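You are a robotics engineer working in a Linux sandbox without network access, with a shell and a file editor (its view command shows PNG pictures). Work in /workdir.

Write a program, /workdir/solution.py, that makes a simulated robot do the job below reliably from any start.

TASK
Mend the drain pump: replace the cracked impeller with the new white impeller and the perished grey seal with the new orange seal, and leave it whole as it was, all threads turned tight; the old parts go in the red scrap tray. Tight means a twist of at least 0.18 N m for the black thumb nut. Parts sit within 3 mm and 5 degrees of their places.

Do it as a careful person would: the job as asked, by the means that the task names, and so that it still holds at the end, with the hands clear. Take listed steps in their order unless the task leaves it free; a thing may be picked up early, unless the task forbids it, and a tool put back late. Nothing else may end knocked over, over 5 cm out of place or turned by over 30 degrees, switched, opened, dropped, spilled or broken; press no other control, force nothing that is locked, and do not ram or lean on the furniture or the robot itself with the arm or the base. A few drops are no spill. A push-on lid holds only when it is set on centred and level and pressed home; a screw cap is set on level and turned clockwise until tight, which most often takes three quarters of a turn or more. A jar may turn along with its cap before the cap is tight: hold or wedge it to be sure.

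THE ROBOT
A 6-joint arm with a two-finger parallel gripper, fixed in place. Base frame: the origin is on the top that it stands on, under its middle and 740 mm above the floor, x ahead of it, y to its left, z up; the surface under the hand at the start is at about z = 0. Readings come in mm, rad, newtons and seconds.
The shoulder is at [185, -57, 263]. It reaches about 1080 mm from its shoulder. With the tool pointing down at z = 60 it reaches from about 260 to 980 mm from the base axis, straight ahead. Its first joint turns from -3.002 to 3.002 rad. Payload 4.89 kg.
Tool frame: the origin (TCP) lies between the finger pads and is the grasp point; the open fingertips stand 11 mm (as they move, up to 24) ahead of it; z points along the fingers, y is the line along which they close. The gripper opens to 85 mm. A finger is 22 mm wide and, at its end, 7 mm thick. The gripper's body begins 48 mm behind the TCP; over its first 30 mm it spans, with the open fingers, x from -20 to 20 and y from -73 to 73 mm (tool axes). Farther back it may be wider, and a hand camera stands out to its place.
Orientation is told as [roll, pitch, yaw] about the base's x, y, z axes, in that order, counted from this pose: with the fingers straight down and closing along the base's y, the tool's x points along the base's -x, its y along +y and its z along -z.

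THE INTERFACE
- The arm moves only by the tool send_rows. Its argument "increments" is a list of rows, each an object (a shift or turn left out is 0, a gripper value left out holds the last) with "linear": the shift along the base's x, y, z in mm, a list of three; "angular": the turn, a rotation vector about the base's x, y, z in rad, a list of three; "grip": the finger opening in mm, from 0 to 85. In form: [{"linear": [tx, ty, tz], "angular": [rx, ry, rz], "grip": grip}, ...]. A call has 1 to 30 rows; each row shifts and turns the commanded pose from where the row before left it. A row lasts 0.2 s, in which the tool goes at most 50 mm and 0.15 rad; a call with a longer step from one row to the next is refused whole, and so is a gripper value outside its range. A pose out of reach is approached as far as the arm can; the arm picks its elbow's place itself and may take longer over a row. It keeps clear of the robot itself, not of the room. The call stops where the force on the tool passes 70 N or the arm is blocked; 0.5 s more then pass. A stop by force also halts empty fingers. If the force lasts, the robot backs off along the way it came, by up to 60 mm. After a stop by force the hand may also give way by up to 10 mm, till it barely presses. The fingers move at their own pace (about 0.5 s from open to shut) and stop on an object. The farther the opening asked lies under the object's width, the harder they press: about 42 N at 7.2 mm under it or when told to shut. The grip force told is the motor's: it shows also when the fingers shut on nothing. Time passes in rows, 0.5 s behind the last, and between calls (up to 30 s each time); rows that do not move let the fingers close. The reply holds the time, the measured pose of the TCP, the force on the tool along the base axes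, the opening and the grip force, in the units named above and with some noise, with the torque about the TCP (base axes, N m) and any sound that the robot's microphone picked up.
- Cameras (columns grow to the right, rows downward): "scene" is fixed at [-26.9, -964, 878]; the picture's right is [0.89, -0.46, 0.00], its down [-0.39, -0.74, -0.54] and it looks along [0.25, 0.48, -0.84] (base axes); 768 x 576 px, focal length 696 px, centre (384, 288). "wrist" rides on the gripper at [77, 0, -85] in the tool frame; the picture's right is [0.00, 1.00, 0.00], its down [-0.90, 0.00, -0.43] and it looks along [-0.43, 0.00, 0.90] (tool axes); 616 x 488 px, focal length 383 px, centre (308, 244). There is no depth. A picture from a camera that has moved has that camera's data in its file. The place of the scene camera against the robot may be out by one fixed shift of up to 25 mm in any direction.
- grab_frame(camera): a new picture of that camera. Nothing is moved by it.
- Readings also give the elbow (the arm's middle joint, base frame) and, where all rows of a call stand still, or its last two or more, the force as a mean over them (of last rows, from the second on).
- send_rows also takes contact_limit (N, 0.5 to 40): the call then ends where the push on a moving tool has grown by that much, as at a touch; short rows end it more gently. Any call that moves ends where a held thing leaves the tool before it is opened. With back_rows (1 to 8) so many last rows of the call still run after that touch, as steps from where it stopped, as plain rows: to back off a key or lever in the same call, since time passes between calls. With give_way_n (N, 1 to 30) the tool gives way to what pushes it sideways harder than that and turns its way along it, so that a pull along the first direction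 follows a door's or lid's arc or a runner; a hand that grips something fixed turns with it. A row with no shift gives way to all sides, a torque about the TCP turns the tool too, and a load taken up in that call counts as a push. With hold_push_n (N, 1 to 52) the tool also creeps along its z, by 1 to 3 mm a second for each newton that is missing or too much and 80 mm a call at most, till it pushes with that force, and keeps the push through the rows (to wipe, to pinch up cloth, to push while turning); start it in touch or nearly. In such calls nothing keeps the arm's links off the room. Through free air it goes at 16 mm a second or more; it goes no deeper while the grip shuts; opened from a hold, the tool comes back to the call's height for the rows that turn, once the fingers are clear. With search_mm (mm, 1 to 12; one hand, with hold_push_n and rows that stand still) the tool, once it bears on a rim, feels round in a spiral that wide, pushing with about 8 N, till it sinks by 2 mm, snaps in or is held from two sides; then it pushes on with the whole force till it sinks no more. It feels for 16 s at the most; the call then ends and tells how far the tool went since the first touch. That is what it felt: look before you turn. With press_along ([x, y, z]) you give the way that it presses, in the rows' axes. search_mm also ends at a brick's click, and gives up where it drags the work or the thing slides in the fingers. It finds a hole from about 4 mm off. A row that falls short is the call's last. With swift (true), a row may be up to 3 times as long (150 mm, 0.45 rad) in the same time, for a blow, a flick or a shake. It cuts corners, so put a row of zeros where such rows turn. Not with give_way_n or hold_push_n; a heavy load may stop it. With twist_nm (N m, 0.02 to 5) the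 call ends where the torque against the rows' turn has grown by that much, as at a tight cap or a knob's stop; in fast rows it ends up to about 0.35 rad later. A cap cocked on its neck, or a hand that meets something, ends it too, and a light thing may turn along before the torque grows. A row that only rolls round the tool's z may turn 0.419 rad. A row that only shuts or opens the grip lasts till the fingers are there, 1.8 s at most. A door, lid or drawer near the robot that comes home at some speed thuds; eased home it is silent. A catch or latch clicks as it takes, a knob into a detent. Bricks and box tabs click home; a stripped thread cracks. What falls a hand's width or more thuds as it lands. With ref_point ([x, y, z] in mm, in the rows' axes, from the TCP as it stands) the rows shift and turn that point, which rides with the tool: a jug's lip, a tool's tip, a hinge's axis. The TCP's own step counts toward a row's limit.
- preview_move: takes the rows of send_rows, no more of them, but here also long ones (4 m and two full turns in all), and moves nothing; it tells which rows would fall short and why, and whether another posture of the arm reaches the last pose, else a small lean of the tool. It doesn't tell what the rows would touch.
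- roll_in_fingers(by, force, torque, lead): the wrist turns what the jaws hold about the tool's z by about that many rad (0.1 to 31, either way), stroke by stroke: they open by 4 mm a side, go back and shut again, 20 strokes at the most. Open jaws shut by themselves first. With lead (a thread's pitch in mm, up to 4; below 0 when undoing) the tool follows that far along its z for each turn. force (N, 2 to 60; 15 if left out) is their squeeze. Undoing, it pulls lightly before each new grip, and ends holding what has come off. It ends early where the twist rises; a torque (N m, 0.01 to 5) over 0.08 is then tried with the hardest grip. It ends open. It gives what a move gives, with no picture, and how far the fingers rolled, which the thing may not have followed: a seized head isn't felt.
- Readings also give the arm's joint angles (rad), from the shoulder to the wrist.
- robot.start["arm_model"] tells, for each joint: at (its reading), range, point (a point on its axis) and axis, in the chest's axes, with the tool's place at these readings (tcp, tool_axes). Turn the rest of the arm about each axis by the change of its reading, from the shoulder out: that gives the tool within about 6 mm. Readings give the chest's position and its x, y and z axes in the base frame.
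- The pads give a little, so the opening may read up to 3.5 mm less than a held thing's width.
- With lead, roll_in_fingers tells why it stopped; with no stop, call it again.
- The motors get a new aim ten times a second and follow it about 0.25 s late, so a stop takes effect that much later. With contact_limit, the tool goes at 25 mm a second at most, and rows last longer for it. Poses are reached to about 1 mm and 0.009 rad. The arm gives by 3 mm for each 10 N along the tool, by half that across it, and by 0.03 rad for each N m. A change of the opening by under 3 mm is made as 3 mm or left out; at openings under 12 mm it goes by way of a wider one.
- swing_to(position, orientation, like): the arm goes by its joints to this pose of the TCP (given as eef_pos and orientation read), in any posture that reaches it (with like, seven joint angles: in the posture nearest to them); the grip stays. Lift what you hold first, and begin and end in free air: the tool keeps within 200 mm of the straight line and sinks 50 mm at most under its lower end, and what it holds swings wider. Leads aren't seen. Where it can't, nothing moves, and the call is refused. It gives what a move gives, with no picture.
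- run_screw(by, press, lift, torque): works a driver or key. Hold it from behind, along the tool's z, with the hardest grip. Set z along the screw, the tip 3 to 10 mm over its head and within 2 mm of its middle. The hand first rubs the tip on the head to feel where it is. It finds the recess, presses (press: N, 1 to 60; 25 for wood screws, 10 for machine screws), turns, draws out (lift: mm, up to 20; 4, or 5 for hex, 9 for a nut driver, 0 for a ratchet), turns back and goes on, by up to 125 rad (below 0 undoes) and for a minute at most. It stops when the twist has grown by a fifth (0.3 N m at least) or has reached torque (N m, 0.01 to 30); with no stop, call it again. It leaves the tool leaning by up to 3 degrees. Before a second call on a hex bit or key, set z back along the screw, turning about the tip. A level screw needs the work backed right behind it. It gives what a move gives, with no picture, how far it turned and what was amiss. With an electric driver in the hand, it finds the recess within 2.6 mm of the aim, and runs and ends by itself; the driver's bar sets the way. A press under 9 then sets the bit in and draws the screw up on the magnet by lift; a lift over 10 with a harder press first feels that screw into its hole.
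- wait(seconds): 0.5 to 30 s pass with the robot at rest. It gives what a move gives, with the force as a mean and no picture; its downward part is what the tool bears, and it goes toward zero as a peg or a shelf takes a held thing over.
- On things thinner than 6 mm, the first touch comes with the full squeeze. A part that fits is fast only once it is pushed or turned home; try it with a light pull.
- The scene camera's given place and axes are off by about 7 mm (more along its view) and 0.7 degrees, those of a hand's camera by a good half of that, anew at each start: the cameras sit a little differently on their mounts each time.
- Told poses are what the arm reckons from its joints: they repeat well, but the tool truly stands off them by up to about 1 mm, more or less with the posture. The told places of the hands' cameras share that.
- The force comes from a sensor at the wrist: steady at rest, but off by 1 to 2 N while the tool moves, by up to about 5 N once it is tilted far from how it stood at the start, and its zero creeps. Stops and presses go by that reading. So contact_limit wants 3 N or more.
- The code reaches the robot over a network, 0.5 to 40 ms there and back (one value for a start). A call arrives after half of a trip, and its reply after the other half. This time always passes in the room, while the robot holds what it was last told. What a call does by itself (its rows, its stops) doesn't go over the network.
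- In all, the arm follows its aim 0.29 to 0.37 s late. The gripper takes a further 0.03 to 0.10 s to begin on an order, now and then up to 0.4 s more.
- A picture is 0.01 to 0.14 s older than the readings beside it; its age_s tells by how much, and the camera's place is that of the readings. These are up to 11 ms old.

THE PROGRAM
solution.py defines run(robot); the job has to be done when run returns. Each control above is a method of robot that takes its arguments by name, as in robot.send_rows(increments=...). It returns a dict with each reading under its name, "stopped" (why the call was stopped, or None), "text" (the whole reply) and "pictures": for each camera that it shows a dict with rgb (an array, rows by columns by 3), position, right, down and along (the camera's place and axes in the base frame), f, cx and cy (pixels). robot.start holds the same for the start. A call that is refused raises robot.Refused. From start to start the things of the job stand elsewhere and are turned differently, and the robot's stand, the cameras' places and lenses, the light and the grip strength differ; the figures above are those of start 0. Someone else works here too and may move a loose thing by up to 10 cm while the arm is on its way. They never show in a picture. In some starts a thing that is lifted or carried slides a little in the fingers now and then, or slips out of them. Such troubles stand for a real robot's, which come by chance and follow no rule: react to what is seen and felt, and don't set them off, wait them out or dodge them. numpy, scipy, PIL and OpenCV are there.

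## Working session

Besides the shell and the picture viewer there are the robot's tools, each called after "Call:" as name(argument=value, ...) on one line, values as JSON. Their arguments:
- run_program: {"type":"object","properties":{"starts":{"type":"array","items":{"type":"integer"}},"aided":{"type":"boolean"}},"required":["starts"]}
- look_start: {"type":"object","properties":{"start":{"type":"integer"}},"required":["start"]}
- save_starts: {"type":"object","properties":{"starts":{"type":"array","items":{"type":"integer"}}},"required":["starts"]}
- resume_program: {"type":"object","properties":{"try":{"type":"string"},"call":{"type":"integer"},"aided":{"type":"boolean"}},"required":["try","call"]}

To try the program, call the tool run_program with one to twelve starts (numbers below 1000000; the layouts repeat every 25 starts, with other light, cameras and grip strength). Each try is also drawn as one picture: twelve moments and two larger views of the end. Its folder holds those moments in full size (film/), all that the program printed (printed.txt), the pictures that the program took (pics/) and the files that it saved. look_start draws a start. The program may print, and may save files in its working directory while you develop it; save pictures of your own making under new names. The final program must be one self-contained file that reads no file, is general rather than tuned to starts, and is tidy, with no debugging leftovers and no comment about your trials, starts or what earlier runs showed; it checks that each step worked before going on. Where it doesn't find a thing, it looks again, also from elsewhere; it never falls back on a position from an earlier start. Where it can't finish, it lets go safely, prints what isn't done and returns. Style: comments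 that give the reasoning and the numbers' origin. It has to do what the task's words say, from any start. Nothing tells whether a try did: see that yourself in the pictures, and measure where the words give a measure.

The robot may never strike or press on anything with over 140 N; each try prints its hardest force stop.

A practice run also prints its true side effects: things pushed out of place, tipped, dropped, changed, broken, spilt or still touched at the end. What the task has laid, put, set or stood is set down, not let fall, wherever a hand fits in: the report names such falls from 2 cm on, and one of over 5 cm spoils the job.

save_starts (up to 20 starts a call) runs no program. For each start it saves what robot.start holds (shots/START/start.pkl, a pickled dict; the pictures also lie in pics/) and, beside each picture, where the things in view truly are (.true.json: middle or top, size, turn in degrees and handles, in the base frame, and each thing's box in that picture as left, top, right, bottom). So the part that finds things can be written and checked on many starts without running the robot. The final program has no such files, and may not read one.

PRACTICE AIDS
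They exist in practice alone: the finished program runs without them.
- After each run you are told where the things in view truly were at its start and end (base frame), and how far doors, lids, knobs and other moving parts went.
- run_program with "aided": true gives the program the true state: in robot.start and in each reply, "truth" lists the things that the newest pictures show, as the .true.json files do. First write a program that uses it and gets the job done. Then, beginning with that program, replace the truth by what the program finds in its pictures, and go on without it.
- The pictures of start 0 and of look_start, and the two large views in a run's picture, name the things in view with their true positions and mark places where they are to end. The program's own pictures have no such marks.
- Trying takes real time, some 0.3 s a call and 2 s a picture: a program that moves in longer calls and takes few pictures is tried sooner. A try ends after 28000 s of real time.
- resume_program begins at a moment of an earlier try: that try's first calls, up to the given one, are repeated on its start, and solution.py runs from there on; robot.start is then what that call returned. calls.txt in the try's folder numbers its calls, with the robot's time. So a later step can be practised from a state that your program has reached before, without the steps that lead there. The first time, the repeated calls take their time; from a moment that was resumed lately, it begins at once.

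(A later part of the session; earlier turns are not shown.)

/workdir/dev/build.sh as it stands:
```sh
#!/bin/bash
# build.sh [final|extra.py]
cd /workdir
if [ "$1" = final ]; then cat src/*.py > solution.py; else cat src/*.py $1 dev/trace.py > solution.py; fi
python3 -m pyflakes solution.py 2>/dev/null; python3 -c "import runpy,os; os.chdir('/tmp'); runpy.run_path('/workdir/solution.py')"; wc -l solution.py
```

```bash
cd /workdir; sed -n '333,372p;812,886p' runs/021_start16/log.txt | cut -c1-190
```

```text
 142  249.6 w 753 > put_aside chamber
 142  249.6 w 753  > lift_off chamber
 142  249.6 w 753   > line_up pump 45
 143  251.1 w 755    . 4r [426.0, -191.8, 201.0] [0.003, 0.005, 1.821] F[0.0, 0.6, 0.0] Tz-0.01 g36.4/0 j-2.63   
 144  253.5 w 758    . 9r [550.3, -291.1, 200.1] [-0.005, -0.002, 0.79] F[-0.4, 0.3, 0.7] Tz0.01 g45.6/0 j-1.56   
 145  254.4 w 759    . 1r [550.2, -290.2, 193.2] [0.003, 0.005, 0.799] F[0.3, -0.3, 0.3] Tz0.01 g45.6/0 j-1.57  {'contact_limit': 10} 
 146  254.4 w 761    . picture wrist
 146  254.4 w 761    > follow pump View
 146  254.4 w 761     = fit (View) Shape <550.1 -290.6 0.0 y-0.775 l0.000> -> (<550.3 -290.3 0.0 y-0.773 l0.000>, 0.87)
 146  254.4 w 761    < follow True
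 146  254.4 w 761   < line_up View
 146  254.4 w 761   > on_seat chamber View
 146  254.4 w 761    = fit (View) Shape <550.3 -290.3 75.0 y-0.773 l0.000> (0, 0, 2, 0, 0, 0.63) -> (<550.3 -290.3 75.1 y-0.773 l0.000>, 0.92)
 146  254.4 w 761   < on_seat <550.3 -290.3 75.1 y-0.773 l0.000>
 146  254.4 w 761   > close_on chamber Grasp <550.3 -290.3 152.7 y0.798 l0.000>v <550.3 -290.3 75.0 y-0.773 l0.000>
 146  254.4 w 761    > lower <550.3 -290.3 152.7 y0.798 l0.000>v
 147  256.9 w 764     . 9r [550.5, -290.2, 160.5] [-0.002, -0.001, 0.8] F[-0.2, -0.3, 1.3] Tz0.00 g45.6/0 j-1.57  {'contact_limit': 5.0} 
 148  257.9 w 766     . 2r [550.4, -290.1, 155.5] [-0.002, -0.001, 0.8] F[0.0, 0.3, 0.7] Tz0.02 g45.6/0 j-1.57  {'contact_limit': 5.0} 
 149  259.0 w 767     . 2r [550.5, -290.0, 153.3] [0.004, -0.007, 0.791] F[0.2, -0.1, 1.0] Tz0.02 g45.6/0 j-1.57  {'contact_limit': 5.0} 
 149  259.0 w 767    < lower False
 150  260.2 w 773    . 2r [550.6, -290.5, 153.6] [0.005, -0.007, 0.791] F[-0.29, 0.12, 2.64] Tz0.01 g30.8/43 j-1.57   
 150  260.2 w 773        TRUTH grey pump chamber [([541.0, -301.0, 110.0], -45.0, 0)]
 150  260.2 w 773    > lift chamber Grasp <550.3 -290.3 75.0 y-0.773 l0.000>
 150  260.2 w 773     > record chamber hand
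 151  260.2 w 773     . picture wrist
 151  260.2 w 773     > check_load View
 151  260.2 w 773      = fit (View) Shape <0.6 -0.3 78.6 y1.564 l0.009>v (1, 0.50, 0, 0, 0, 0.02) -> (<0.6 -0.3 78.6 y1.566 l0.009>v, 0.88)
 151  260.2 w 773     > feel 178.60 40 2.50
 152  262.9 w 781      . 10r [550.4, -290.7, 177.8] [0.005, -0.007, 0.791] F[-0.1, -0.2, -0.8] Tz-0.02 g30.8/43 j-1.57  {'contact_limit': 40} 
 152  262.9 w 781          TRUTH grey pump chamber [([541.0, -301.0, 134.0], -45.0, 0)]
 152  262.9 w 781     < feel False
 152  262.9 w 781  > park 
 152  262.9 w 781   > free_places 
 152  262.9 w 781   < free_places ([306.44, -242.79, 9.0], [334.44, -502.79, 0.0], [366.44, -534.79, 0.0], [302.44, -470.79, 0.0], [270.44, -438.79, 0.0], [394.44, -566.79, 0.0])
 152  262.9 w 781   > best ((-14.66, <306.6 -242.7 87.6 y1.566 l0.009>v), (-14.66, <306.5 -242.7 87.6 y2.089 l0.009>v), (-14.66, <306.5 -242.6 87.6 y2.613 l0.009>v), (-14.66, <306.4 -242.7 8
 153  262.9 w 782    . preview ok
 153  262.9 w 782   < best (<306.5 -242.9 87.6 y-0.005 l0.009>v)
 154  264.2 w 785   . 3r [550.1, -290.5, 232.7] [0.004, -0.007, 0.791] F[-0.2, -0.1, -0.4] Tz-0.03 g30.8/43 j-1.57   
 154  264.2 w 785       TRUTH grey pump chamber [([540.0, -300.0, 189.0], -45.0, 0)]
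 155  266.2 w 790   . 7r [306.5, -243.0, 232.2] [0.005, -0.003, -0.007] F[0.2, -0.5, -0.3] Tz-0.01 g30.8/44 j-1.17   
 305  474.1 w1397 > put_on chamber
 305  474.1 w1397  > fetch chamber
 305  474.1 w1397   > pick_up chamber
 305  474.1 w1397    > best generator
 306  474.1 w1398     . preview ok
 306  474.1 w1398    < best (<306.8 -243.4 86.7 y-0.005 l0.000>v, Grasp)
 306  474.1 w1398    > line_up chamber 45
 307  475.6 w1400     . 2r [549.9, -289.6, 200.9] [-0.005, 0.003, -0.771] F[-0.1, 0.6, 0.3] Tz-0.02 g0.0/36 j0.00   
 308  477.7 w1403     . 7r [307.5, -244.1, 200.6] [0.005, 0.002, -0.005] F[0.2, 0.2, 0.4] Tz0.00 g44.8/0 j-1.17   
 309  481.5 w1408     . 8r [306.6, -242.9, 121.5] [-0.004, 0.002, -0.007] F[0.8, 0.5, 1.0] Tz-0.01 g44.8/0 j-1.17  {'contact_limit': 10} 
 310  481.5 w1409     . picture wrist
 310  481.5 w1409     > follow chamber View
 310  481.5 w1409      = fit (View) Shape <306.8 -243.4 9.0 y-1.576 l0.000> -> (<306.5 -243.0 9.0 y-1.574 l0.000>, 0.81)
 310  481.5 w1409     < follow True
 310  481.5 w1409    < line_up View
 310  481.5 w1409    > close_on chamber Grasp <306.5 -243.0 86.7 y-0.003 l0.000>v <306.5 -243.0 9.0 y-1.574 l0.000>
 310  481.5 w1409     > lower <306.5 -243.0 86.7 y-0.003 l0.000>v
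 311  483.6 w1412      . 7r [306.5, -243.0, 94.8] [-0.004, 0.001, -0.005] F[0.5, 0.7, 0.5] Tz0.00 g44.8/0 j-1.17  {'contact_limit': 5.0} 
 312  484.6 w1413      . 2r [306.7, -243.1, 90.0] [0.005, -0.005, -0.005] F[-0.2, -0.5, 1.8] Tz0.01 g44.8/0 j-1.18  {'contact_limit': 5.0} 
 313  485.8 w1415      . 3r [305.9, -243.2, 86.8] [-0.004, 0.003, 0.002] F[0.3, 0.0, 1.1] Tz0.01 g44.8/0 j-1.18  {'contact_limit': 5.0} 
 313  485.8 w1415     < lower False
 314  487.7 w1422     . 2r [305.9, -243.3, 86.8] [-0.004, 0.002, 0.002] F[0.06, -0.12, 1.68] Tz0.01 g30.8/44 j-1.18   
 314  487.7 w1422     > lift chamber Grasp <306.5 -243.0 9.0 y-1.574 l0.000>
 314  487.7 w1422      > record chamber hand
 315  487.7 w1423      . picture wrist
 315  487.7 w1423      > check_load View
 315  487.7 w1423       = fit (View) Shape <-0.8 0.2 77.8 y1.576 l0.004>v (1, 0.50, 0, 0, 0, 0.02) -> (<-0.9 0.4 77.8 y1.577 l0.004>v, 0.87)
 315  487.7 w1423      > feel 111.80 40 2.50
 316  490.3 w1431       . 10r [305.8, -243.4, 111.2] [-0.004, 0.002, 0.002] F[0.5, -0.3, -0.4] Tz-0.01 g30.8/44 j-1.18  {'contact_limit': 40} 
 316  490.3 w1431           TRUTH grey pump chamber [([293.0, -244.0, 69.0], -90.0, 0)]
 316  490.3 w1431      < feel False
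 316  490.3 w1431  > insert chamber 115
 316  490.3 w1431   > line_up pump
 317  491.8 w1435    . 4r [305.6, -242.1, 231.1] [-0.004, 0.003, 0.002] F[0.5, 0.5, 0.4] Tz-0.01 g30.8/44 j-1.18   
 317  491.8 w1435        TRUTH grey pump chamber [([293.0, -242.0, 188.0], -90.0, 0)]
 318  493.8 w1440    . 7r [551.0, -292.3, 230.4] [0.0, 0.0, 0.799] F[-0.4, 1.1, 0.0] Tz-0.02 g30.8/44 j-1.57   
 318  493.8 w1440        TRUTH grey pump chamber [([542.0, -302.0, 188.0], -45.0, 0)]
 319  495.4 w1444    . 3r [549.7, -291.4, 206.8] [-0.007, 0.007, 0.799] F[-0.4, 0.0, 0.2] Tz-0.01 g30.8/43 j-1.57  {'contact_limit': 10} 
 319  495.4 w1444        TRUTH grey pump chamber [([541.0, -301.0, 164.0], -45.0, 0)]
 320  495.4 w1445    . picture wrist
 320  495.4 w1445    > check_load View
 320  495.4 w1445     = fit (View) Shape <-0.9 0.4 77.8 y1.577 l0.004>v (1, 0.50, 0, 0, 0, 0.02) -> (<-1.0 0.1 77.8 y1.575 l0.004>v, 0.89)
 320  495.4 w1445    > follow pump View
 320  495.4 w1445     = fit (View) Shape <550.5 -290.9 0.0 y-0.776 l0.000> -> (<550.8 -291.3 0.0 y-0.769 l0.000>, 0.77)
 320  495.4 w1445    < follow True
 320  495.4 w1445   < line_up View
 320  495.4 w1445   > lower <550.0 -291.8 194.8 y0.806 l0.004>v 3
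 321  496.5 w1448    . 2r [550.1, -292.1, 202.4] [0.0, 0.0, 0.808] F[0.4, -0.1, 0.5] Tz0.00 g30.8/43 j-1.58  {'contact_limit': 3} 
 321  496.5 w1448        TRUTH grey pump chamber [([541.0, -302.0, 160.0], -44.0, 0)]
 322  497.5 w1451    . 2r [549.9, -292.0, 197.7] [0.0, 0.0, 0.808] F[0.3, -0.2, -0.4] Tz0.03 g30.8/43 j-1.58  {'contact_limit': 3} 
 322  497.5 w1451        TRUTH grey pump chamber [([541.0, -302.0, 155.0], -44.0, 0)]
 323  498.6 w1454    . 2r [549.5, -291.8, 194.8] [-0.007, 0.007, 0.808] F[0.5, 0.3, 0.7] Tz0.01 g30.8/44 j-1.58  {'contact_limit': 3} 
 323  498.6 w1454        TRUTH grey pump chamber [([541.0, -302.0, 152.0], -44.0, 0)]
 323  498.6 w1454   < lower False
 323  498.6 w1454   > feel 148.80
 324  505.2 w1472    . 30r [550.0, -291.6, 159.0] [-0.008, 0.005, 0.808] F[0.5, -0.2, -0.3] Tz0.01 g30.8/44 j-1.58  {'contact_limit': 3.0} 
 324  505.2 w1472        TRUTH grey pump chamber [([541.0, -302.0, 116.0], -44.0, 0)]
 325  507.3 w1482    . 9r [550.3, -292.0, 152.9] [-0.008, 0.005, 0.808] F[0.7, -0.2, 1.2] Tz-0.01 g30.8/44 j-1.58 in row 8: the force on the tool changed by as much a {'contact_limit': 3.0} 
 325  507.3 w1482        TRUTH grey pump chamber [([541.0, -302.0, 110.0], -44.0, 0)]
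 325  507.3 w1482   < feel True
 325  507.3 w1482   > press 10
 326  508.5 w1490    . 3r [550.4, -292.1, 152.9] [-0.005, 0.005, 0.808] F[0.07, 0.01, 5.74] Tz0.00 g30.8/44 j-1.58   
 327  509.7 w1496    . 3r [550.4, -292.1, 152.8] [-0.003, 0.004, 0.808] F[-1.06, 0.76, 10.67] Tz0.01 g30.8/43 j-1.58   
 327  509.7 w1496   > let_go pump
 327  509.7 w1496    > ease 
 328  510.7 w1503     . 2r [550.4, -292.1, 152.8] [-0.005, 0.005, 0.808] F[-1.08, 0.97, 10.64] Tz0.01 g30.8/43 j-1.58   
 329  511.6 w1507     . 1r [550.4, -291.6, 152.8] [-0.007, 0.007, 0.808] F[1.0, -1.5, 3.4] Tz0.01 g30.8/43 j-1.58   
 329  511.6 w1507         TRUTH grey pump chamber [([541.0, -301.0, 110.0], -44.0, 0)]
 330  512.6 w1512     . 2r [550.4, -291.5, 152.8] [-0.007, 0.007, 0.808] F[0.89, -1.41, 3.6] Tz0.00 g30.8/44 j-1.58   
 331  513.4 w1516     . 1r [550.4, -291.6, 152.8] [-0.007, 0.005, 0.808] F[1.0, -0.4, 1.4] Tz0.00 g30.8/44 j-1.58   
 332  514.4 w1521     . 2r [550.4, -291.6, 152.8] [-0.007, 0.005, 0.808] F[0.96, -0.35, 1.21] Tz-0.01 g30.8/44 j-1.58   
 332  514.4 w1521    > record chamber pump None
 333  515.5 w1524    . 1r [550.3, -291.6, 152.8] [-0.012, -0.002, 0.808] F[0.49, -0.14, 0.99] Tz-0.01 g42.8/0 j-1.58   
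 334  517.5 w1527    . 4r [550.1, -291.5, 187.2] [-0.012, 0.0, 0.808] F[0.5, 1.0, 0.1] Tz-0.03 g42.8/0 j-1.58  {'contact_limit': 10} 
 334  517.5 w1527 > put_on first thumb nut
```

```bash
cd /workdir; dev/build.sh
```

```text
1803 solution.py
```

Call:
run_program(starts=[3,8,9,15,17,18,19,20,21,22,23,24], aided=true)

```text
start 3: the program ran to its end; ended at 982 s after 573 calls; force stops 0; side effects: none; picture: runs/022_start3/film.png
truly, at the start (base frame, mm): pump motor middle [266.0, -504.0, 70.0], turned -108.0 degrees; new orange seal middle [340.0, -340.0, 15.0], turned -110.0 degrees; grey pump chamber middle [253.0, -500.0, 110.0], turned -108.0 degrees; new white impeller middle [190.0, -361.0, 21.0], turned -116.0 degrees; black thumb nut middle [283.0, -452.0, 126.0], turned -108.0 degrees; black thumb nut middle [250.0, -555.0, 126.0], turned -108.0 degrees; tray top [216.0, -738.0, 13.0], turned -94.0 degrees
truly, at the end (base frame, mm): pump motor middle [266.0, -503.0, 70.0], turned -108.0 degrees; grey pump chamber middle [253.0, -500.0, 110.0], turned -108.0 degrees; new white impeller middle [266.0, -503.0, 100.0], turned -114.0 degrees; black thumb nut middle [282.0, -452.0, 126.0], turned -102.0 degrees; black thumb nut middle [250.0, -555.0, 126.0], turned -139.0 degrees; cracked impeller middle [212.0, -775.0, 25.0], turned -90.0 degrees; perished grey seal middle [217.0, -710.0, 19.0], turned -121.0 degrees; tray top [216.0, -738.0, 13.0], turned -94.0 degrees; pump repair board middle [282.0, -532.0, 5.0], turned -94.0 degrees; drain pump leaflet middle [552.0, -531.0, 133.0], turned -94.0 degrees; red scrap tray middle [216.0, -738.0, 23.0], turned -94.0 degrees
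The pump is mended.
t 982 wall 2871 cpu 18 calls 573

start 8: the program ran to its end; ended at 974 s after 687 calls; force stops 0; side effects: none; picture: runs/022_start8/film.png
truly, at the start (base frame, mm): pump motor middle [238.0, -534.0, 70.0], turned -107.0 degrees; new orange seal middle [322.0, -377.0, 15.0], turned 37.0 degrees; grey pump chamber middle [225.0, -530.0, 110.0], turned -107.0 degrees; new white impeller middle [143.0, -309.0, 21.0], turned 140.0 degrees; black thumb nut middle [254.0, -482.0, 126.0], turned -107.0 degrees; black thumb nut middle [222.0, -586.0, 126.0], turned -107.0 degrees; cracked impeller middle [238.0, -534.0, 100.0], turned -107.0 degrees; perished grey seal middle [238.0, -534.0, 81.0], turned -107.0 degrees; tray top [155.0, -746.0, 13.0], turned -93.0 degrees; pump repair board middle [216.0, -539.0, 5.0], turned -93.0 degrees; drain pump leaflet middle [498.0, -458.0, 133.0], turned -92.0 degrees
truly, at the end (base frame, mm): pump motor middle [238.0, -535.0, 70.0], turned -107.0 degrees; grey pump chamber middle [225.0, -532.0, 110.0], turned -107.0 degrees; new white impeller middle [238.0, -535.0, 100.0], turned 164.0 degrees; black thumb nut middle [254.0, -483.0, 126.0], turned 31.0 degrees; black thumb nut middle [223.0, -586.0, 126.0], turned -167.0 degrees; cracked impeller middle [153.0, -785.0, 25.0], turned -89.0 degrees; perished grey seal middle [157.0, -719.0, 19.0], turned -118.0 degrees; tray top [155.0, -746.0, 13.0], turned -93.0 degrees; pump repair board middle [216.0, -539.0, 5.0], turned -93.0 degrees; drain pump leaflet middle [498.0, -458.0, 133.0], turned -92.0 degrees; red scrap tray middle [155.0, -746.0, 23.0], turned -93.0 degrees
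Mishap: the picture doesn't show the second thumb nut.
Mishap: the picture doesn't show the second thumb nut.
The pump is mended.
t 974 wall 2786 cpu 40 calls 687

start 9: the program ran to its end; ended at 926 s after 558 calls; force stops 0; side effects: none; picture: runs/022_start9/film.png
truly, at the start (base frame, mm): pump motor middle [328.0, -571.0, 70.0], turned -97.0 degrees; new orange seal middle [357.0, -416.0, 15.0], turned -43.0 degrees; grey pump chamber middle [314.0, -570.0, 110.0], turned -97.0 degrees; new white impeller middle [174.0, -344.0, 21.0], turned -145.0 degrees; black thumb nut middle [334.0, -518.0, 126.0], turned -97.0 degrees; black thumb nut middle [321.0, -625.0, 126.0], turned -97.0 degrees; cracked impeller middle [328.0, -571.0, 100.0], turned -97.0 degrees; perished grey seal middle [328.0, -571.0, 81.0], turned -97.0 degrees; tray top [199.0, -771.0, 13.0], turned -93.0 degrees; drain pump leaflet middle [548.0, -532.0, 133.0], turned -95.0 degrees; pump repair board middle [259.0, -564.0, 5.0], turned -93.0 degrees
truly, at the end (base frame, mm): pump motor middle [328.0, -571.0, 70.0], turned -97.0 degrees; grey pump chamber middle [315.0, -571.0, 110.0], turned -96.0 degrees; new white impeller middle [328.0, -571.0, 100.0], turned -97.0 degrees; black thumb nut middle [334.0, -518.0, 126.0], turned -66.0 degrees; black thumb nut middle [321.0, -625.0, 126.0], turned 173.0 degrees; cracked impeller middle [198.0, -809.0, 25.0], turned -90.0 degrees; perished grey seal middle [201.0, -743.0, 19.0], turned -128.0 degrees; tray top [199.0, -771.0, 13.0], turned -93.0 degrees; pump repair board middle [259.0, -564.0, 5.0], turned -93.0 degrees; drain pump leaflet middle [548.0, -532.0, 133.0], turned -95.0 degrees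; red scrap tray middle [199.0, -771.0, 23.0], turned -93.0 degrees
The pump is mended.
t 926 wall 2711 cpu 12 calls 558

start 15: the program ran to its end; ended at 1060 s after 579 calls; force stops 0; side effects: none; picture: runs/022_start15/film.png
truly, at the start (base frame, mm): pump motor middle [167.0, -511.0, 70.0], turned -84.0 degrees; new orange seal middle [320.0, -468.0, 15.0], turned 126.0 degrees; grey pump chamber middle [154.0, -512.0, 110.0], turned -84.0 degrees; new white impeller middle [174.0, -244.0, 21.0], turned 98.0 degrees; black thumb nut middle [161.0, -457.0, 126.0], turned -84.0 degrees; black thumb nut middle [174.0, -564.0, 126.0], turned -84.0 degrees; tray top [175.0, -702.0, 13.0], turned -91.0 degrees; red scrap tray middle [175.0, -702.0, 23.0], turned -91.0 degrees; pump repair board middle [230.0, -493.0, 5.0], turned -91.0 degrees
truly, at the end (base frame, mm): pump motor middle [166.0, -511.0, 70.0], turned -84.0 degrees; new orange seal middle [166.0, -512.0, 81.0], turned 58.0 degrees; grey pump chamber middle [152.0, -513.0, 110.0], turned -84.0 degrees; new white impeller middle [166.0, -511.0, 100.0], turned 97.0 degrees; black thumb nut middle [307.0, -567.0, 18.0], turned 35.0 degrees; black thumb nut middle [172.0, -565.0, 132.0], turned 102.0 degrees; cracked impeller middle [175.0, -737.0, 25.0], turned -89.0 degrees; perished grey seal middle [174.0, -673.0, 19.0], turned -73.0 degrees; tray top [176.0, -699.0, 13.0], turned -91.0 degrees; pump repair board middle [229.0, -493.0, 5.0], turned -91.0 degrees; red scrap tray middle [176.0, -699.0, 23.0], turned -91.0 degrees; drain pump leaflet middle [516.0, -439.0, 133.0], turned -93.0 degrees
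Mishap: the fingers lost the perished seal.
Mishap: the perished seal didn't come to rest where it should.
Mishap: the fingers lost the new seal.
Mishap: the picture doesn't show the first thumb nut.
Mishap: the picture doesn't show the first thumb nut.
Mishap: the picture doesn't show the first thumb nut.
Mishap: the picture doesn't show the first thumb nut.
Mishap: the picture doesn't show the first thumb nut.
Mishap: the picture doesn't show the first thumb nut.
Mishap: the picture doesn't show the first thumb nut.
Mishap: the picture doesn't show the first thumb nut.
Stopped: the picture doesn't show the first thumb nut. Not done: fit the first thumb nut; fit the second thumb nut; tighten the nuts; check the pump.
t 1060 wall 2658 cpu 209 calls 579

start 17: the program ran to its end; ended at 918 s after 570 calls; force stops 0; side effects: none; picture: runs/022_start17/film.png
truly, at the start (base frame, mm): pump motor middle [346.0, -428.0, 70.0], turned -115.0 degrees; new orange seal middle [419.0, -228.0, 15.0], turned 43.0 degrees; grey pump chamber middle [334.0, -423.0, 110.0], turned -115.0 degrees; new white impeller middle [319.0, -199.0, 21.0], turned 173.0 degrees; black thumb nut middle [369.0, -379.0, 126.0], turned -115.0 degrees; black thumb nut middle [323.0, -477.0, 126.0], turned -115.0 degrees; tray top [297.0, -689.0, 13.0], turned -85.0 degrees; red scrap tray middle [297.0, -689.0, 23.0], turned -85.0 degrees
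truly, at the end (base frame, mm): pump motor middle [346.0, -428.0, 70.0], turned -115.0 degrees; grey pump chamber middle [333.0, -423.0, 110.0], turned -115.0 degrees; new white impeller middle [346.0, -428.0, 100.0], turned 170.0 degrees; black thumb nut middle [369.0, -379.0, 126.0], turned 20.0 degrees; black thumb nut middle [323.0, -477.0, 126.0], turned -22.0 degrees; cracked impeller middle [300.0, -727.0, 25.0], turned -90.0 degrees; perished grey seal middle [294.0, -661.0, 19.0], turned -120.0 degrees; tray top [297.0, -689.0, 13.0], turned -85.0 degrees; pump repair board middle [329.0, -476.0, 5.0], turned -85.0 degrees; drain pump leaflet middle [595.0, -424.0, 133.0], turned -85.0 degrees; red scrap tray middle [297.0, -689.0, 23.0], turned -85.0 degrees
The pump is mended.
t 918 wall 2612 cpu 14 calls 570

start 18: the program ran to its end; ended at 943 s after 561 calls; force stops 0; side effects: none; picture: runs/022_start18/film.png
truly, at the start (base frame, mm): pump motor middle [325.0, -405.0, 70.0], turned -106.0 degrees; new orange seal middle [410.0, -201.0, 15.0], turned 89.0 degrees; grey pump chamber middle [312.0, -401.0, 110.0], turned -106.0 degrees; new white impeller middle [296.0, -192.0, 21.0], turned 110.0 degrees; black thumb nut middle [341.0, -353.0, 126.0], turned -106.0 degrees; black thumb nut middle [310.0, -457.0, 126.0], turned -106.0 degrees; tray top [275.0, -672.0, 13.0], turned -86.0 degrees; drain pump leaflet middle [575.0, -409.0, 133.0], turned -86.0 degrees; pump repair board middle [310.0, -458.0, 5.0], turned -86.0 degrees
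truly, at the end (base frame, mm): pump motor middle [325.0, -405.0, 70.0], turned -106.0 degrees; grey pump chamber middle [312.0, -402.0, 110.0], turned -107.0 degrees; new white impeller middle [325.0, -405.0, 100.0], turned 74.0 degrees; black thumb nut middle [340.0, -353.0, 126.0], turned -106.0 degrees; black thumb nut middle [310.0, -457.0, 126.0], turned 163.0 degrees; cracked impeller middle [278.0, -710.0, 25.0], turned -90.0 degrees; perished grey seal middle [273.0, -645.0, 19.0], turned -121.0 degrees; tray top [275.0, -672.0, 13.0], turned -86.0 degrees; pump repair board middle [310.0, -459.0, 5.0], turned -86.0 degrees; drain pump leaflet middle [575.0, -409.0, 133.0], turned -86.0 degrees; red scrap tray middle [275.0, -672.0, 23.0], turned -86.0 degrees
The pump is mended.
t 943 wall 2761 cpu 12 calls 561

start 19: the program ran to its end; ended at 1006 s after 602 calls; force stops 0; side effects: none; picture: runs/022_start19/film.png
truly, at the start (base frame, mm): pump motor middle [322.0, -537.0, 70.0], turned -64.0 degrees; new orange seal middle [403.0, -336.0, 15.0], turned -66.0 degrees; grey pump chamber middle [310.0, -543.0, 110.0], turned -64.0 degrees; new white impeller middle [211.0, -377.0, 21.0], turned 148.0 degrees; black thumb nut middle [298.0, -489.0, 126.0], turned -64.0 degrees; black thumb nut middle [346.0, -586.0, 126.0], turned -64.0 degrees; tray top [275.0, -747.0, 13.0], turned -86.0 degrees; pump repair board middle [311.0, -534.0, 5.0], turned -86.0 degrees
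truly, at the end (base frame, mm): pump motor middle [322.0, -537.0, 70.0], turned -64.0 degrees; grey pump chamber middle [311.0, -543.0, 110.0], turned -64.0 degrees; new white impeller middle [322.0, -537.0, 100.0], turned 116.0 degrees; black thumb nut middle [299.0, -488.0, 126.0], turned 161.0 degrees; black thumb nut middle [346.0, -585.0, 126.0], turned -100.0 degrees; cracked impeller middle [278.0, -785.0, 25.0], turned -90.0 degrees; perished grey seal middle [273.0, -719.0, 19.0], turned -61.0 degrees; tray top [275.0, -747.0, 13.0], turned -86.0 degrees; pump repair board middle [311.0, -534.0, 5.0], turned -86.0 degrees; drain pump leaflet middle [577.0, -444.0, 133.0], turned -86.0 degrees; red scrap tray middle [275.0, -747.0, 23.0], turned -86.0 degrees
Mishap: the picture doesn't show the second thumb nut.
The pump is mended.
t 1006 wall 2835 cpu 25 calls 602

start 20: the program ran to its end; ended at 1041 s after 624 calls; force stops 0; side effects: none; picture: runs/022_start20/film.png
truly, at the start (base frame, mm): pump motor middle [294.0, -434.0, 70.0], turned -72.0 degrees; new orange seal middle [306.0, -228.0, 15.0], turned 84.0 degrees; grey pump chamber middle [281.0, -438.0, 110.0], turned -72.0 degrees; new white impeller middle [145.0, -518.0, 21.0], turned 17.0 degrees; black thumb nut middle [277.0, -382.0, 126.0], turned -72.0 degrees; black thumb nut middle [310.0, -485.0, 126.0], turned -72.0 degrees; tray top [242.0, -628.0, 13.0], turned 9.0 degrees; drain pump leaflet middle [547.0, -398.0, 133.0], turned -86.0 degrees
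truly, at the end (base frame, mm): pump motor middle [294.0, -433.0, 70.0], turned -73.0 degrees; grey pump chamber middle [283.0, -438.0, 110.0], turned -73.0 degrees; new white impeller middle [294.0, -433.0, 100.0], turned 18.0 degrees; black thumb nut middle [279.0, -382.0, 126.0], turned 155.0 degrees; black thumb nut middle [310.0, -485.0, 126.0], turned -21.0 degrees; cracked impeller middle [205.0, -634.0, 25.0], turned -151.0 degrees; perished grey seal middle [270.0, -625.0, 19.0], turned -30.0 degrees; tray top [242.0, -628.0, 13.0], turned 9.0 degrees; pump repair board middle [283.0, -482.0, 5.0], turned -86.0 degrees; drain pump leaflet middle [547.0, -398.0, 133.0], turned -86.0 degrees; red scrap tray middle [242.0, -628.0, 23.0], turned 9.0 degrees
Mishap: the picture doesn't show the second thumb nut.
Mishap: the picture doesn't show the second thumb nut.
The pump is mended.
t 1041 wall 3074 cpu 41 calls 624

start 21: the program ran to its end; ended at 909 s after 557 calls; force stops 0; side effects: none; picture: runs/022_start21/film.png
truly, at the start (base frame, mm): pump motor middle [325.0, -413.0, 70.0], turned -94.0 degrees; new orange seal middle [338.0, -198.0, 15.0], turned 42.0 degrees; grey pump chamber middle [312.0, -412.0, 110.0], turned -94.0 degrees; new white impeller middle [155.0, -445.0, 21.0], turned 16.0 degrees; black thumb nut middle [329.0, -359.0, 126.0], turned -94.0 degrees; black thumb nut middle [322.0, -467.0, 126.0], turned -94.0 degrees; tray top [255.0, -664.0, 13.0], turned -86.0 degrees
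truly, at the end (base frame, mm): pump motor middle [326.0, -413.0, 70.0], turned -94.0 degrees; grey pump chamber middle [312.0, -412.0, 110.0], turned -95.0 degrees; new white impeller middle [326.0, -413.0, 100.0], turned -6.0 degrees; black thumb nut middle [329.0, -359.0, 126.0], turned -78.0 degrees; black thumb nut middle [322.0, -466.0, 126.0], turned -50.0 degrees; cracked impeller middle [258.0, -702.0, 25.0], turned -90.0 degrees; perished grey seal middle [253.0, -636.0, 19.0], turned -120.0 degrees; tray top [255.0, -664.0, 13.0], turned -86.0 degrees; pump repair board middle [292.0, -451.0, 5.0], turned -86.0 degrees; drain pump leaflet middle [572.0, -425.0, 133.0], turned -84.0 degrees; red scrap tray middle [255.0, -664.0, 23.0], turned -86.0 degrees
The pump is mended.
t 909 wall 2695 cpu 12 calls 557

start 22: the program ran to its end; ended at 859 s after 468 calls; force stops 0; side effects: none; picture: runs/022_start22/film.png
truly, at the start (base frame, mm): pump motor middle [352.0, -441.0, 70.0], turned -137.0 degrees; new orange seal middle [342.0, -235.0, 15.0], turned 11.0 degrees; grey pump chamber middle [343.0, -431.0, 110.0], turned -137.0 degrees; new white impeller middle [202.0, -406.0, 21.0], turned 112.0 degrees; black thumb nut middle [391.0, -404.0, 126.0], turned -137.0 degrees; black thumb nut middle [313.0, -478.0, 126.0], turned -137.0 degrees; tray top [301.0, -668.0, 13.0], turned -85.0 degrees; red scrap tray middle [301.0, -668.0, 23.0], turned -85.0 degrees
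truly, at the end (base frame, mm): pump motor middle [352.0, -441.0, 70.0], turned -136.0 degrees; new orange seal middle [353.0, -442.0, 81.0], turned -5.0 degrees; grey pump chamber middle [344.0, -431.0, 110.0], turned -137.0 degrees; new white impeller middle [352.0, -441.0, 100.0], turned 134.0 degrees; black thumb nut middle [280.0, -329.0, 18.0], turned -116.0 degrees; black thumb nut middle [313.0, -478.0, 132.0], turned 175.0 degrees; cracked impeller middle [305.0, -706.0, 25.0], turned -90.0 degrees; perished grey seal middle [298.0, -641.0, 19.0], turned -151.0 degrees; tray top [301.0, -668.0, 13.0], turned -85.0 degrees; pump repair board middle [331.0, -455.0, 5.0], turned -85.0 degrees; red scrap tray middle [301.0, -668.0, 23.0], turned -85.0 degrees; drain pump leaflet middle [609.0, -371.0, 133.0], turned -86.0 degrees
Mishap: the picture doesn't show the first thumb nut.
Mishap: the picture doesn't show the first thumb nut.
Mishap: the picture doesn't show the first thumb nut.
Mishap: the picture doesn't show the first thumb nut.
Mishap: the picture doesn't show the first thumb nut.
Mishap: the picture doesn't show the first thumb nut.
Mishap: the picture doesn't show the first thumb nut.
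Mishap: the picture doesn't show the first thumb nut.
Stopped: the picture doesn't show the first thumb nut. Not done: fit the first thumb nut; fit the second thumb nut; tighten the nuts; check the pump.
t 859 wall 2120 cpu 130 calls 468

start 23: the program ran to its end; ended at 919 s after 633 calls; force stops 0; side effects: none; picture: runs/022_start23/film.png
truly, at the start (base frame, mm): pump motor middle [262.0, -445.0, 70.0], turned -98.0 degrees; new orange seal middle [359.0, -282.0, 15.0], turned -151.0 degrees; grey pump chamber middle [249.0, -443.0, 110.0], turned -98.0 degrees; new white impeller middle [306.0, -154.0, 21.0], turned -22.0 degrees; black thumb nut middle [269.0, -392.0, 126.0], turned -98.0 degrees; black thumb nut middle [255.0, -499.0, 126.0], turned -98.0 degrees; tray top [192.0, -641.0, 13.0], turned -93.0 degrees; drain pump leaflet middle [541.0, -468.0, 133.0], turned -97.0 degrees; pump repair board middle [254.0, -435.0, 5.0], turned -93.0 degrees
truly, at the end (base frame, mm): pump motor middle [262.0, -445.0, 70.0], turned -98.0 degrees; grey pump chamber middle [249.0, -443.0, 110.0], turned -98.0 degrees; new white impeller middle [262.0, -445.0, 100.0], turned -8.0 degrees; black thumb nut middle [269.0, -391.0, 126.0], turned 69.0 degrees; black thumb nut middle [255.0, -498.0, 126.0], turned -11.0 degrees; cracked impeller middle [190.0, -679.0, 25.0], turned -90.0 degrees; perished grey seal middle [194.0, -613.0, 19.0], turned -120.0 degrees; tray top [192.0, -641.0, 13.0], turned -93.0 degrees; pump repair board middle [254.0, -434.0, 5.0], turned -93.0 degrees; drain pump leaflet middle [541.0, -468.0, 133.0], turned -97.0 degrees; red scrap tray middle [192.0, -641.0, 23.0], turned -93.0 degrees
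The pump is mended.
t 919 wall 2723 cpu 12 calls 633

start 24: the program ran to its end; ended at 907 s after 562 calls; force stops 0; side effects: none; picture: runs/022_start24/film.png
truly, at the start (base frame, mm): pump motor middle [289.0, -543.0, 70.0], turned -82.0 degrees; new orange seal middle [408.0, -333.0, 15.0], turned 26.0 degrees; grey pump chamber middle [276.0, -545.0, 110.0], turned -82.0 degrees; new white impeller middle [141.0, -550.0, 21.0], turned 120.0 degrees; black thumb nut middle [282.0, -490.0, 126.0], turned -82.0 degrees; black thumb nut middle [296.0, -597.0, 126.0], turned -82.0 degrees; tray top [205.0, -750.0, 13.0], turned -95.0 degrees; pump repair board middle [273.0, -545.0, 5.0], turned -95.0 degrees; red scrap tray middle [205.0, -750.0, 23.0], turned -95.0 degrees
truly, at the end (base frame, mm): pump motor middle [290.0, -542.0, 70.0], turned -82.0 degrees; grey pump chamber middle [276.0, -545.0, 110.0], turned -83.0 degrees; new white impeller middle [290.0, -542.0, 100.0], turned 97.0 degrees; black thumb nut middle [282.0, -489.0, 126.0], turned -180.0 degrees; black thumb nut middle [297.0, -596.0, 126.0], turned -22.0 degrees; cracked impeller middle [201.0, -788.0, 25.0], turned -89.0 degrees; perished grey seal middle [208.0, -722.0, 19.0], turned -91.0 degrees; tray top [205.0, -750.0, 13.0], turned -95.0 degrees; pump repair board middle [273.0, -545.0, 5.0], turned -95.0 degrees; drain pump leaflet middle [555.0, -521.0, 133.0], turned -93.0 degrees; red scrap tray middle [205.0, -750.0, 23.0], turned -95.0 degrees
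The pump is mended.
t 907 wall 2658 cpu 12 calls 562
```

```bash
cd /workdir; n=$(grep -n "> put_on first" runs/022_start22/log.txt | head -1 | cut -d: -f1); sed -n "$n,\$p" runs/022_start22/log.txt | grep -v -E "^ *[0-9]+ +[0-9.]+ w *[0-9]+ +\. [0-9]+r|picture wrist|check_load|> lower|< lower" | cut -c1-200 | head -120
```

```text
 333  517.6 w1409 > put_on first thumb nut
 333  517.6 w1409  > fetch first thumb nut
 333  517.6 w1409   > pick_up first thumb nut
 333  517.6 w1409    > best generator
 334  517.6 w1410     . preview ok
 334  517.6 w1410    < best (<433.4 -545.2 39.0 y-0.001 l0.000>v, Grasp)
 334  517.6 w1410    > line_up first thumb nut 38
 338  526.8 w1422     > follow first thumb nut View
 338  526.8 w1422      = fit (View) Shape <433.4 -545.2 9.0 y3.140 l0.000> -> (<433.2 -545.2 9.0 y3.140 l0.000>, 0.88)
 338  526.8 w1422     < follow True
 338  526.8 w1422    < line_up View
 338  526.8 w1422    > close_on first thumb nut Grasp <433.2 -545.2 39.0 y-0.001 l0.000>v <433.2 -545.2 9.0 y3.140 l0.000>
 342  532.1 w1432         TRUTH black thumb nut [([433.0, -546.0, 18.0], -50.0, 0)]
 342  532.1 w1432     > lift first thumb nut Grasp <433.2 -545.2 9.0 y3.140 l0.000>
 342  532.1 w1432      > record first thumb nut hand
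 343  532.1 w1433       = fit (View) Shape <0.5 0.0 31.0 y-3.141 l0.001>v (1, 0.50, 0, 0, 0, 0) -> (<0.3 -0.1 31.0 y-3.141 l0.001>v, 0.89)
 343  532.1 w1433      > feel 65.00 40 2.50
 344  534.8 w1440           TRUTH black thumb nut [([433.0, -547.0, 42.0], -50.0, 0)]
 344  534.8 w1440      < feel False
 344  534.8 w1440  > insert first thumb nut 131.00
 344  534.8 w1440   > line_up pump
 345  536.4 w1444        TRUTH black thumb nut [([433.0, -546.0, 179.0], -50.0, 0)]
 346  540.8 w1455        TRUTH black thumb nut [([314.0, -478.0, 178.0], 174.0, 0)]
 347  542.4 w1459        TRUTH black thumb nut [([314.0, -478.0, 155.0], 174.0, 0)]
 348  542.4 w1460     = fit (View) Shape <0.3 -0.1 31.0 y-3.141 l0.001>v (1, 0.50, 0, 0, 0, 0) -> (<0.4 0.1 31.0 y-3.141 l0.001>v, 0.98)
 348  542.4 w1460    > follow pump View
 348  542.4 w1460     = fit (View) Shape <352.4 -440.8 0.0 y-2.383 l0.000> -> (<353.6 -440.8 0.0 y-2.388 l0.000>, 0.79)
 348  542.4 w1460    < follow True
 348  542.4 w1460   < line_up View
 349  543.5 w1462        TRUTH black thumb nut [([313.0, -478.0, 150.0], 173.0, 1)]
 350  544.5 w1465        TRUTH black thumb nut [([315.0, -478.0, 145.0], 173.0, 1)]
 351  545.7 w1467        TRUTH black thumb nut [([314.0, -478.0, 142.0], 173.0, 0)]
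 351  545.7 w1467   > feel 150.00
 352  547.4 w1474        TRUTH black thumb nut [([314.0, -478.0, 138.0], 173.0, 0)]
 352  547.4 w1474   < feel True
 353  548.4 w1477       TRUTH black thumb nut [([314.0, -477.0, 154.0], 173.0, 0)]
 353  548.4 w1477   > line_up pump
 354  549.2 w1479        TRUTH black thumb nut [([314.0, -478.0, 154.0], 174.0, 0)]
 355  549.2 w1480     = fit (View) Shape <0.4 0.1 31.0 y-3.141 l0.001>v (1, 0.50, 0, 0, 0, 0) -> (<0.6 0.3 31.0 y-3.141 l0.001>v, 1.00)
 355  549.2 w1480    > follow pump View
 355  549.2 w1480     = fit (View) Shape <353.6 -440.8 0.0 y-2.388 l0.000> -> (<353.8 -440.8 0.0 y-2.388 l0.000>, 0.82)
 355  549.2 w1480    < follow True
 355  549.2 w1480   < line_up View
 356  550.1 w1482        TRUTH black thumb nut [([314.0, -478.0, 151.0], 173.0, 1)]
 357  551.1 w1484        TRUTH black thumb nut [([314.0, -478.0, 144.0], 173.0, 0)]
 358  552.1 w1486        TRUTH black thumb nut [([314.0, -478.0, 142.0], 173.0, 0)]
 358  552.1 w1486   > feel 150.00
 359  553.9 w1492        TRUTH black thumb nut [([314.0, -478.0, 138.0], 173.0, 0)]
 359  553.9 w1492   < feel True
 360  556.6 w1507       TRUTH black thumb nut [([313.0, -478.0, 132.0], 175.0, 0)]
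 360  556.6 w1507   > let_go pump
 360  556.6 w1507    > ease 
 361  557.6 w1513    > record first thumb nut pump None
 363  560.7 w1518  > run_down first thumb nut
 363  560.7 w1518   > reach_nut first thumb nut -2.85
 363  560.7 w1518    > line_up pump 38
 367  569.5 w1530     > follow pump View
 367  569.5 w1531      = fit (View) Shape <353.8 -440.8 0.0 y-2.388 l0.000> -> (<353.3 -441.1 0.0 y-2.380 l0.000>, 0.68)
 367  569.5 w1531      = fit (View) Shape <353.8 -440.8 0.0 y-2.388 l0.000> -> (<353.3 -441.1 0.0 y-2.380 l0.000>, 0.68)
 367  569.5 w1531     < follow True
 367  569.5 w1531    < line_up View
 367  569.5 w1531    > on_seat first thumb nut View
 367  569.5 w1531     = fit (View) Shape <314.2 -478.3 117.0 y-2.380 l0.000> (0, 0, 2, 0, 0, 0.00) -> (<314.2 -478.3 116.2 y-2.380 l0.000>, 0.33)
 367  569.5 w1531     = fit (View) Shape <314.2 -478.3 120.0 y-2.380 l0.000> (0, 0, 2, 0, 0, 0.00) -> (<314.2 -478.3 122.8 y-2.380 l0.000>, 0.37)
 367  569.5 w1531     = fit (View) Shape <314.2 -478.3 123.0 y-2.380 l0.000> (0, 0, 2, 0, 0, 0.00) -> (<314.2 -478.3 122.8 y-2.380 l0.000>, 0.37)
 367  569.5 w1531    ! on_seat Lost("the picture doesn't show the first thumb nut")
 367  569.5 w1531   ! reach_nut Lost("the picture doesn't show the first thumb nut")
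 367  569.5 w1531  ! run_down Lost("the picture doesn't show the first thumb nut")
 367  569.5 w1531 ! put_on Lost("the picture doesn't show the first thumb nut")
 367  569.5 w1531 > recover Lost
 367  569.5 w1531  > withdraw 
 369  571.7 w1533  > locate first thumb nut
 377  583.1 w1572   = hunt <313.4 -478.4 122.9 y1.050 l0.005> 0.84 cpu 17
 377  583.1 w1572   > found first thumb nut <313.4 -478.4 122.9 y1.050 l0.005> <314.2 -478.3 117.0 y-2.380 l0.000>
 377  583.1 w1572    > record first thumb nut pump
 377  583.1 w1572 > put_on first thumb nut
 377  583.1 w1572  > run_down first thumb nut
 377  583.1 w1572   > reach_nut first thumb nut -2.85
 377  583.1 w1572    > line_up pump 38
 381  610.5 w1609     > follow pump View
 381  610.5 w1609      = fit (View) Shape <353.3 -441.1 0.0 y-2.380 l0.000> -> (<353.6 -440.8 0.0 y-2.382 l0.000>, 0.72)
 381  610.5 w1609     < follow True
 381  610.5 w1609    < line_up View
 381  610.5 w1609    > on_seat first thumb nut View
 381  610.5 w1609     = fit (View) Shape <314.4 -478.0 117.0 y-2.382 l0.000> (0, 0, 2, 0, 0, 0.00) -> (<314.4 -478.0 114.8 y-2.382 l0.000>, 0.35)
 381  610.5 w1609     = fit (View) Shape <314.4 -478.0 120.0 y-2.382 l0.000> (0, 0, 2, 0, 0, 0.00) -> (<314.4 -478.0 122.9 y-2.382 l0.000>, 0.37)
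 381  610.5 w1609     = fit (View) Shape <314.4 -478.0 123.0 y-2.382 l0.000> (0, 0, 2, 0, 0, 0.00) -> (<314.4 -478.0 122.9 y-2.382 l0.000>, 0.38)
 381  610.5 w1609    ! on_seat Lost("the picture doesn't show the first thumb nut")
 381  610.5 w1609   ! reach_nut Lost("the picture doesn't show the first thumb nut")
 381  610.5 w1609  ! run_down Lost("the picture doesn't show the first thumb nut")
 381  610.5 w1609 ! put_on Lost("the picture doesn't show the first thumb nut")
 381  610.5 w1609 > recover Lost
 381  610.5 w1609  > withdraw 
 383  612.6 w1612  > locate first thumb nut
 391  624.0 w1656   = hunt <313.3 -478.3 122.9 y0.007 l0.008> 0.81 cpu 17
 391  624.0 w1656   > found first thumb nut <313.3 -478.3 122.9 y0.007 l0.008> <314.4 -478.0 117.0 y-2.382 l0.000>
 391  624.0 w1656    > record first thumb nut pump
 391  624.0 w1656 > put_on first thumb nut
 391  624.0 w1656  > run_down first thumb nut
 391  624.0 w1656   > reach_nut first thumb nut -2.85
 391  624.0 w1656    > line_up pump 38
 395  651.6 w1698     > follow pump View
 395  651.6 w1698      = fit (View) Shape <353.6 -440.8 0.0 y-2.382 l0.000> -> (<353.4 -440.9 0.0 y-2.381 l0.000>, 0.68)
 395  651.6 w1698      = fit (View) Shape <353.6 -440.8 0.0 y-2.382 l0.000> -> (<353.4 -440.9 0.0 y-2.381 l0.000>, 0.68)
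 395  651.6 w1698     < follow True
 395  651.6 w1698    < line_up View
 395  651.6 w1698    > on_seat first thumb nut View
 395  651.6 w1698     = fit (View) Shape <314.3 -478.1 117.0 y-2.381 l0.000> (0, 0, 2, 0, 0, 0.00) -> (<314.3 -478.1 115.5 y-2.381 l0.000>, 0.26)
 395  651.6 w1698     = fit (View) Shape <314.3 -478.1 120.0 y-2.381 l0.000> (0, 0, 2, 0, 0, 0.00) -> (<314.3 -478.1 122.6 y-2.381 l0.000>, 0.43)
 395  651.6 w1698     = fit (View) Shape <314.3 -478.1 123.0 y-2.381 l0.000> (0, 0, 2, 0, 0, 0.00) -> (<314.3 -478.1 122.6 y-2.381 l0.000>, 0.43)
 395  651.6 w1698    ! on_seat Lost("the picture doesn't show the first thumb nut")
 395  651.6 w1698   ! reach_nut Lost("the picture doesn't show the first thumb nut")
 395  651.6 w1698  ! run_down Lost("the picture doesn't show the first thumb nut")
 395  651.6 w1698 ! put_on Lost("the picture doesn't show the first thumb nut")
 395  651.6 w1698 > recover Lost
 395  651.6 w1698  > withdraw 
 397  653.6 w1701  > locate first thumb nut
 405  665.0 w1743   = hunt <313.3 -478.3 122.9 y-0.004 l0.010> 0.77 cpu 18
 405  665.0 w1743   > found first thumb nut <313.3 -478.3 122.9 y-0.004 l0.010> <314.3 -478.1 117.0 y-2.381 l0.000>
 405  665.0 w1743    > record first thumb nut pump
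```

```bash
cd /workdir; for r in runs/022_*; do echo $r $(awk '/> on_seat .* nut/{on=1;b=0} on&&/= fit/{s=$NF; gsub(/\)/,"",s); if(s+0>b)b=s+0} /[<!] on_seat/{if(on)printf "%.2f ",b; on=0}' $r/log.txt); done; for k in chamber impeller seal; do echo $k; for r in runs/022_*; do echo -n $(awk '/> on_seat .*'$k'/{on=1;b=0} on&&/= fit/{s=$NF; gsub(/\)/,"",s); if(s+0>b)b=s+0} /[<!] on_seat/{if(on)printf "%.2f ",b; on=0}' $r/log.txt) "| "; done; echo; done
```

```text
runs/022_start15 0.58 0.78 0.40 0.38 0.45 0.40 0.43 0.37 0.44 0.46
runs/022_start17 0.73 0.78 0.83 0.90 0.79 0.56 0.85 0.78 0.83 0.79 0.83 0.88
runs/022_start18 0.80 0.82 0.79 0.90 0.74 0.52 0.77 0.78 0.77 0.87 0.77 0.82
runs/022_start19 0.70 0.87 0.79 0.88 0.72 0.54 0.82 0.49 0.79 0.50 0.78 0.55 0.72 0.45 0.72 0.83
runs/022_start20 0.72 0.85 0.84 0.87 0.79 0.38 0.85 0.38 0.78 0.33 0.84 0.34 0.80 0.49 0.77 0.93
runs/022_start21 0.76 0.73 0.72 0.89 0.76 0.79 0.80 0.79 0.77 0.91 0.85 0.91
runs/022_start22 0.83 0.79 0.37 0.38 0.43 0.40 0.43 0.41 0.40 0.39
runs/022_start23 0.71 0.79 0.70 0.84 0.62 0.76 0.68 0.87 0.73 0.83 0.90 0.84
runs/022_start24 0.68 0.78 0.74 0.89 0.72 0.76 0.77 0.89 0.74 0.82 0.85 0.80
runs/022_start3 0.72 0.78 0.66 0.85 0.70 0.82 0.85 0.84 0.84 0.87 0.85 0.71
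runs/022_start8 0.76 0.72 0.73 0.61 0.74 0.54 0.74 0.65 0.66 0.62 0.75 0.34 0.71 0.29 0.60 0.30
runs/022_start9 0.77 0.77 0.71 0.85 0.65 0.82 0.74 0.89 0.76 0.89 0.80 0.76
chamber
0.91 | 0.91 0.85 | 0.93 0.77 | 0.92 0.68 | 0.93 0.64 | 0.93 0.64 | 0.94 | 0.90 0.84 | 0.90 0.88 | 0.91 0.87 | 0.88 0.74 0.80 0.85 | 0.90 0.88 | 
impeller
0.90 0.73 | 0.91 0.85 | 0.89 0.83 | 0.91 0.93 | 0.89 0.83 | 0.89 0.87 | 0.92 0.85 | 0.90 0.84 | 0.90 0.85 | 0.91 0.90 | 0.86 0.78 | 0.88 0.87 | 
seal
0.91 0.89 0.96 | 0.93 0.94 0.95 | 0.93 0.89 0.97 | 0.94 0.94 0.97 | 0.94 0.93 0.95 | 0.96 0.93 0.99 | 0.93 0.95 0.97 | 0.89 0.95 0.96 | 0.91 0.93 0.97 | 0.94 0.93 0.97 | 0.88 0.95 0.94 | 0.89 0.93 0.98 | 
```

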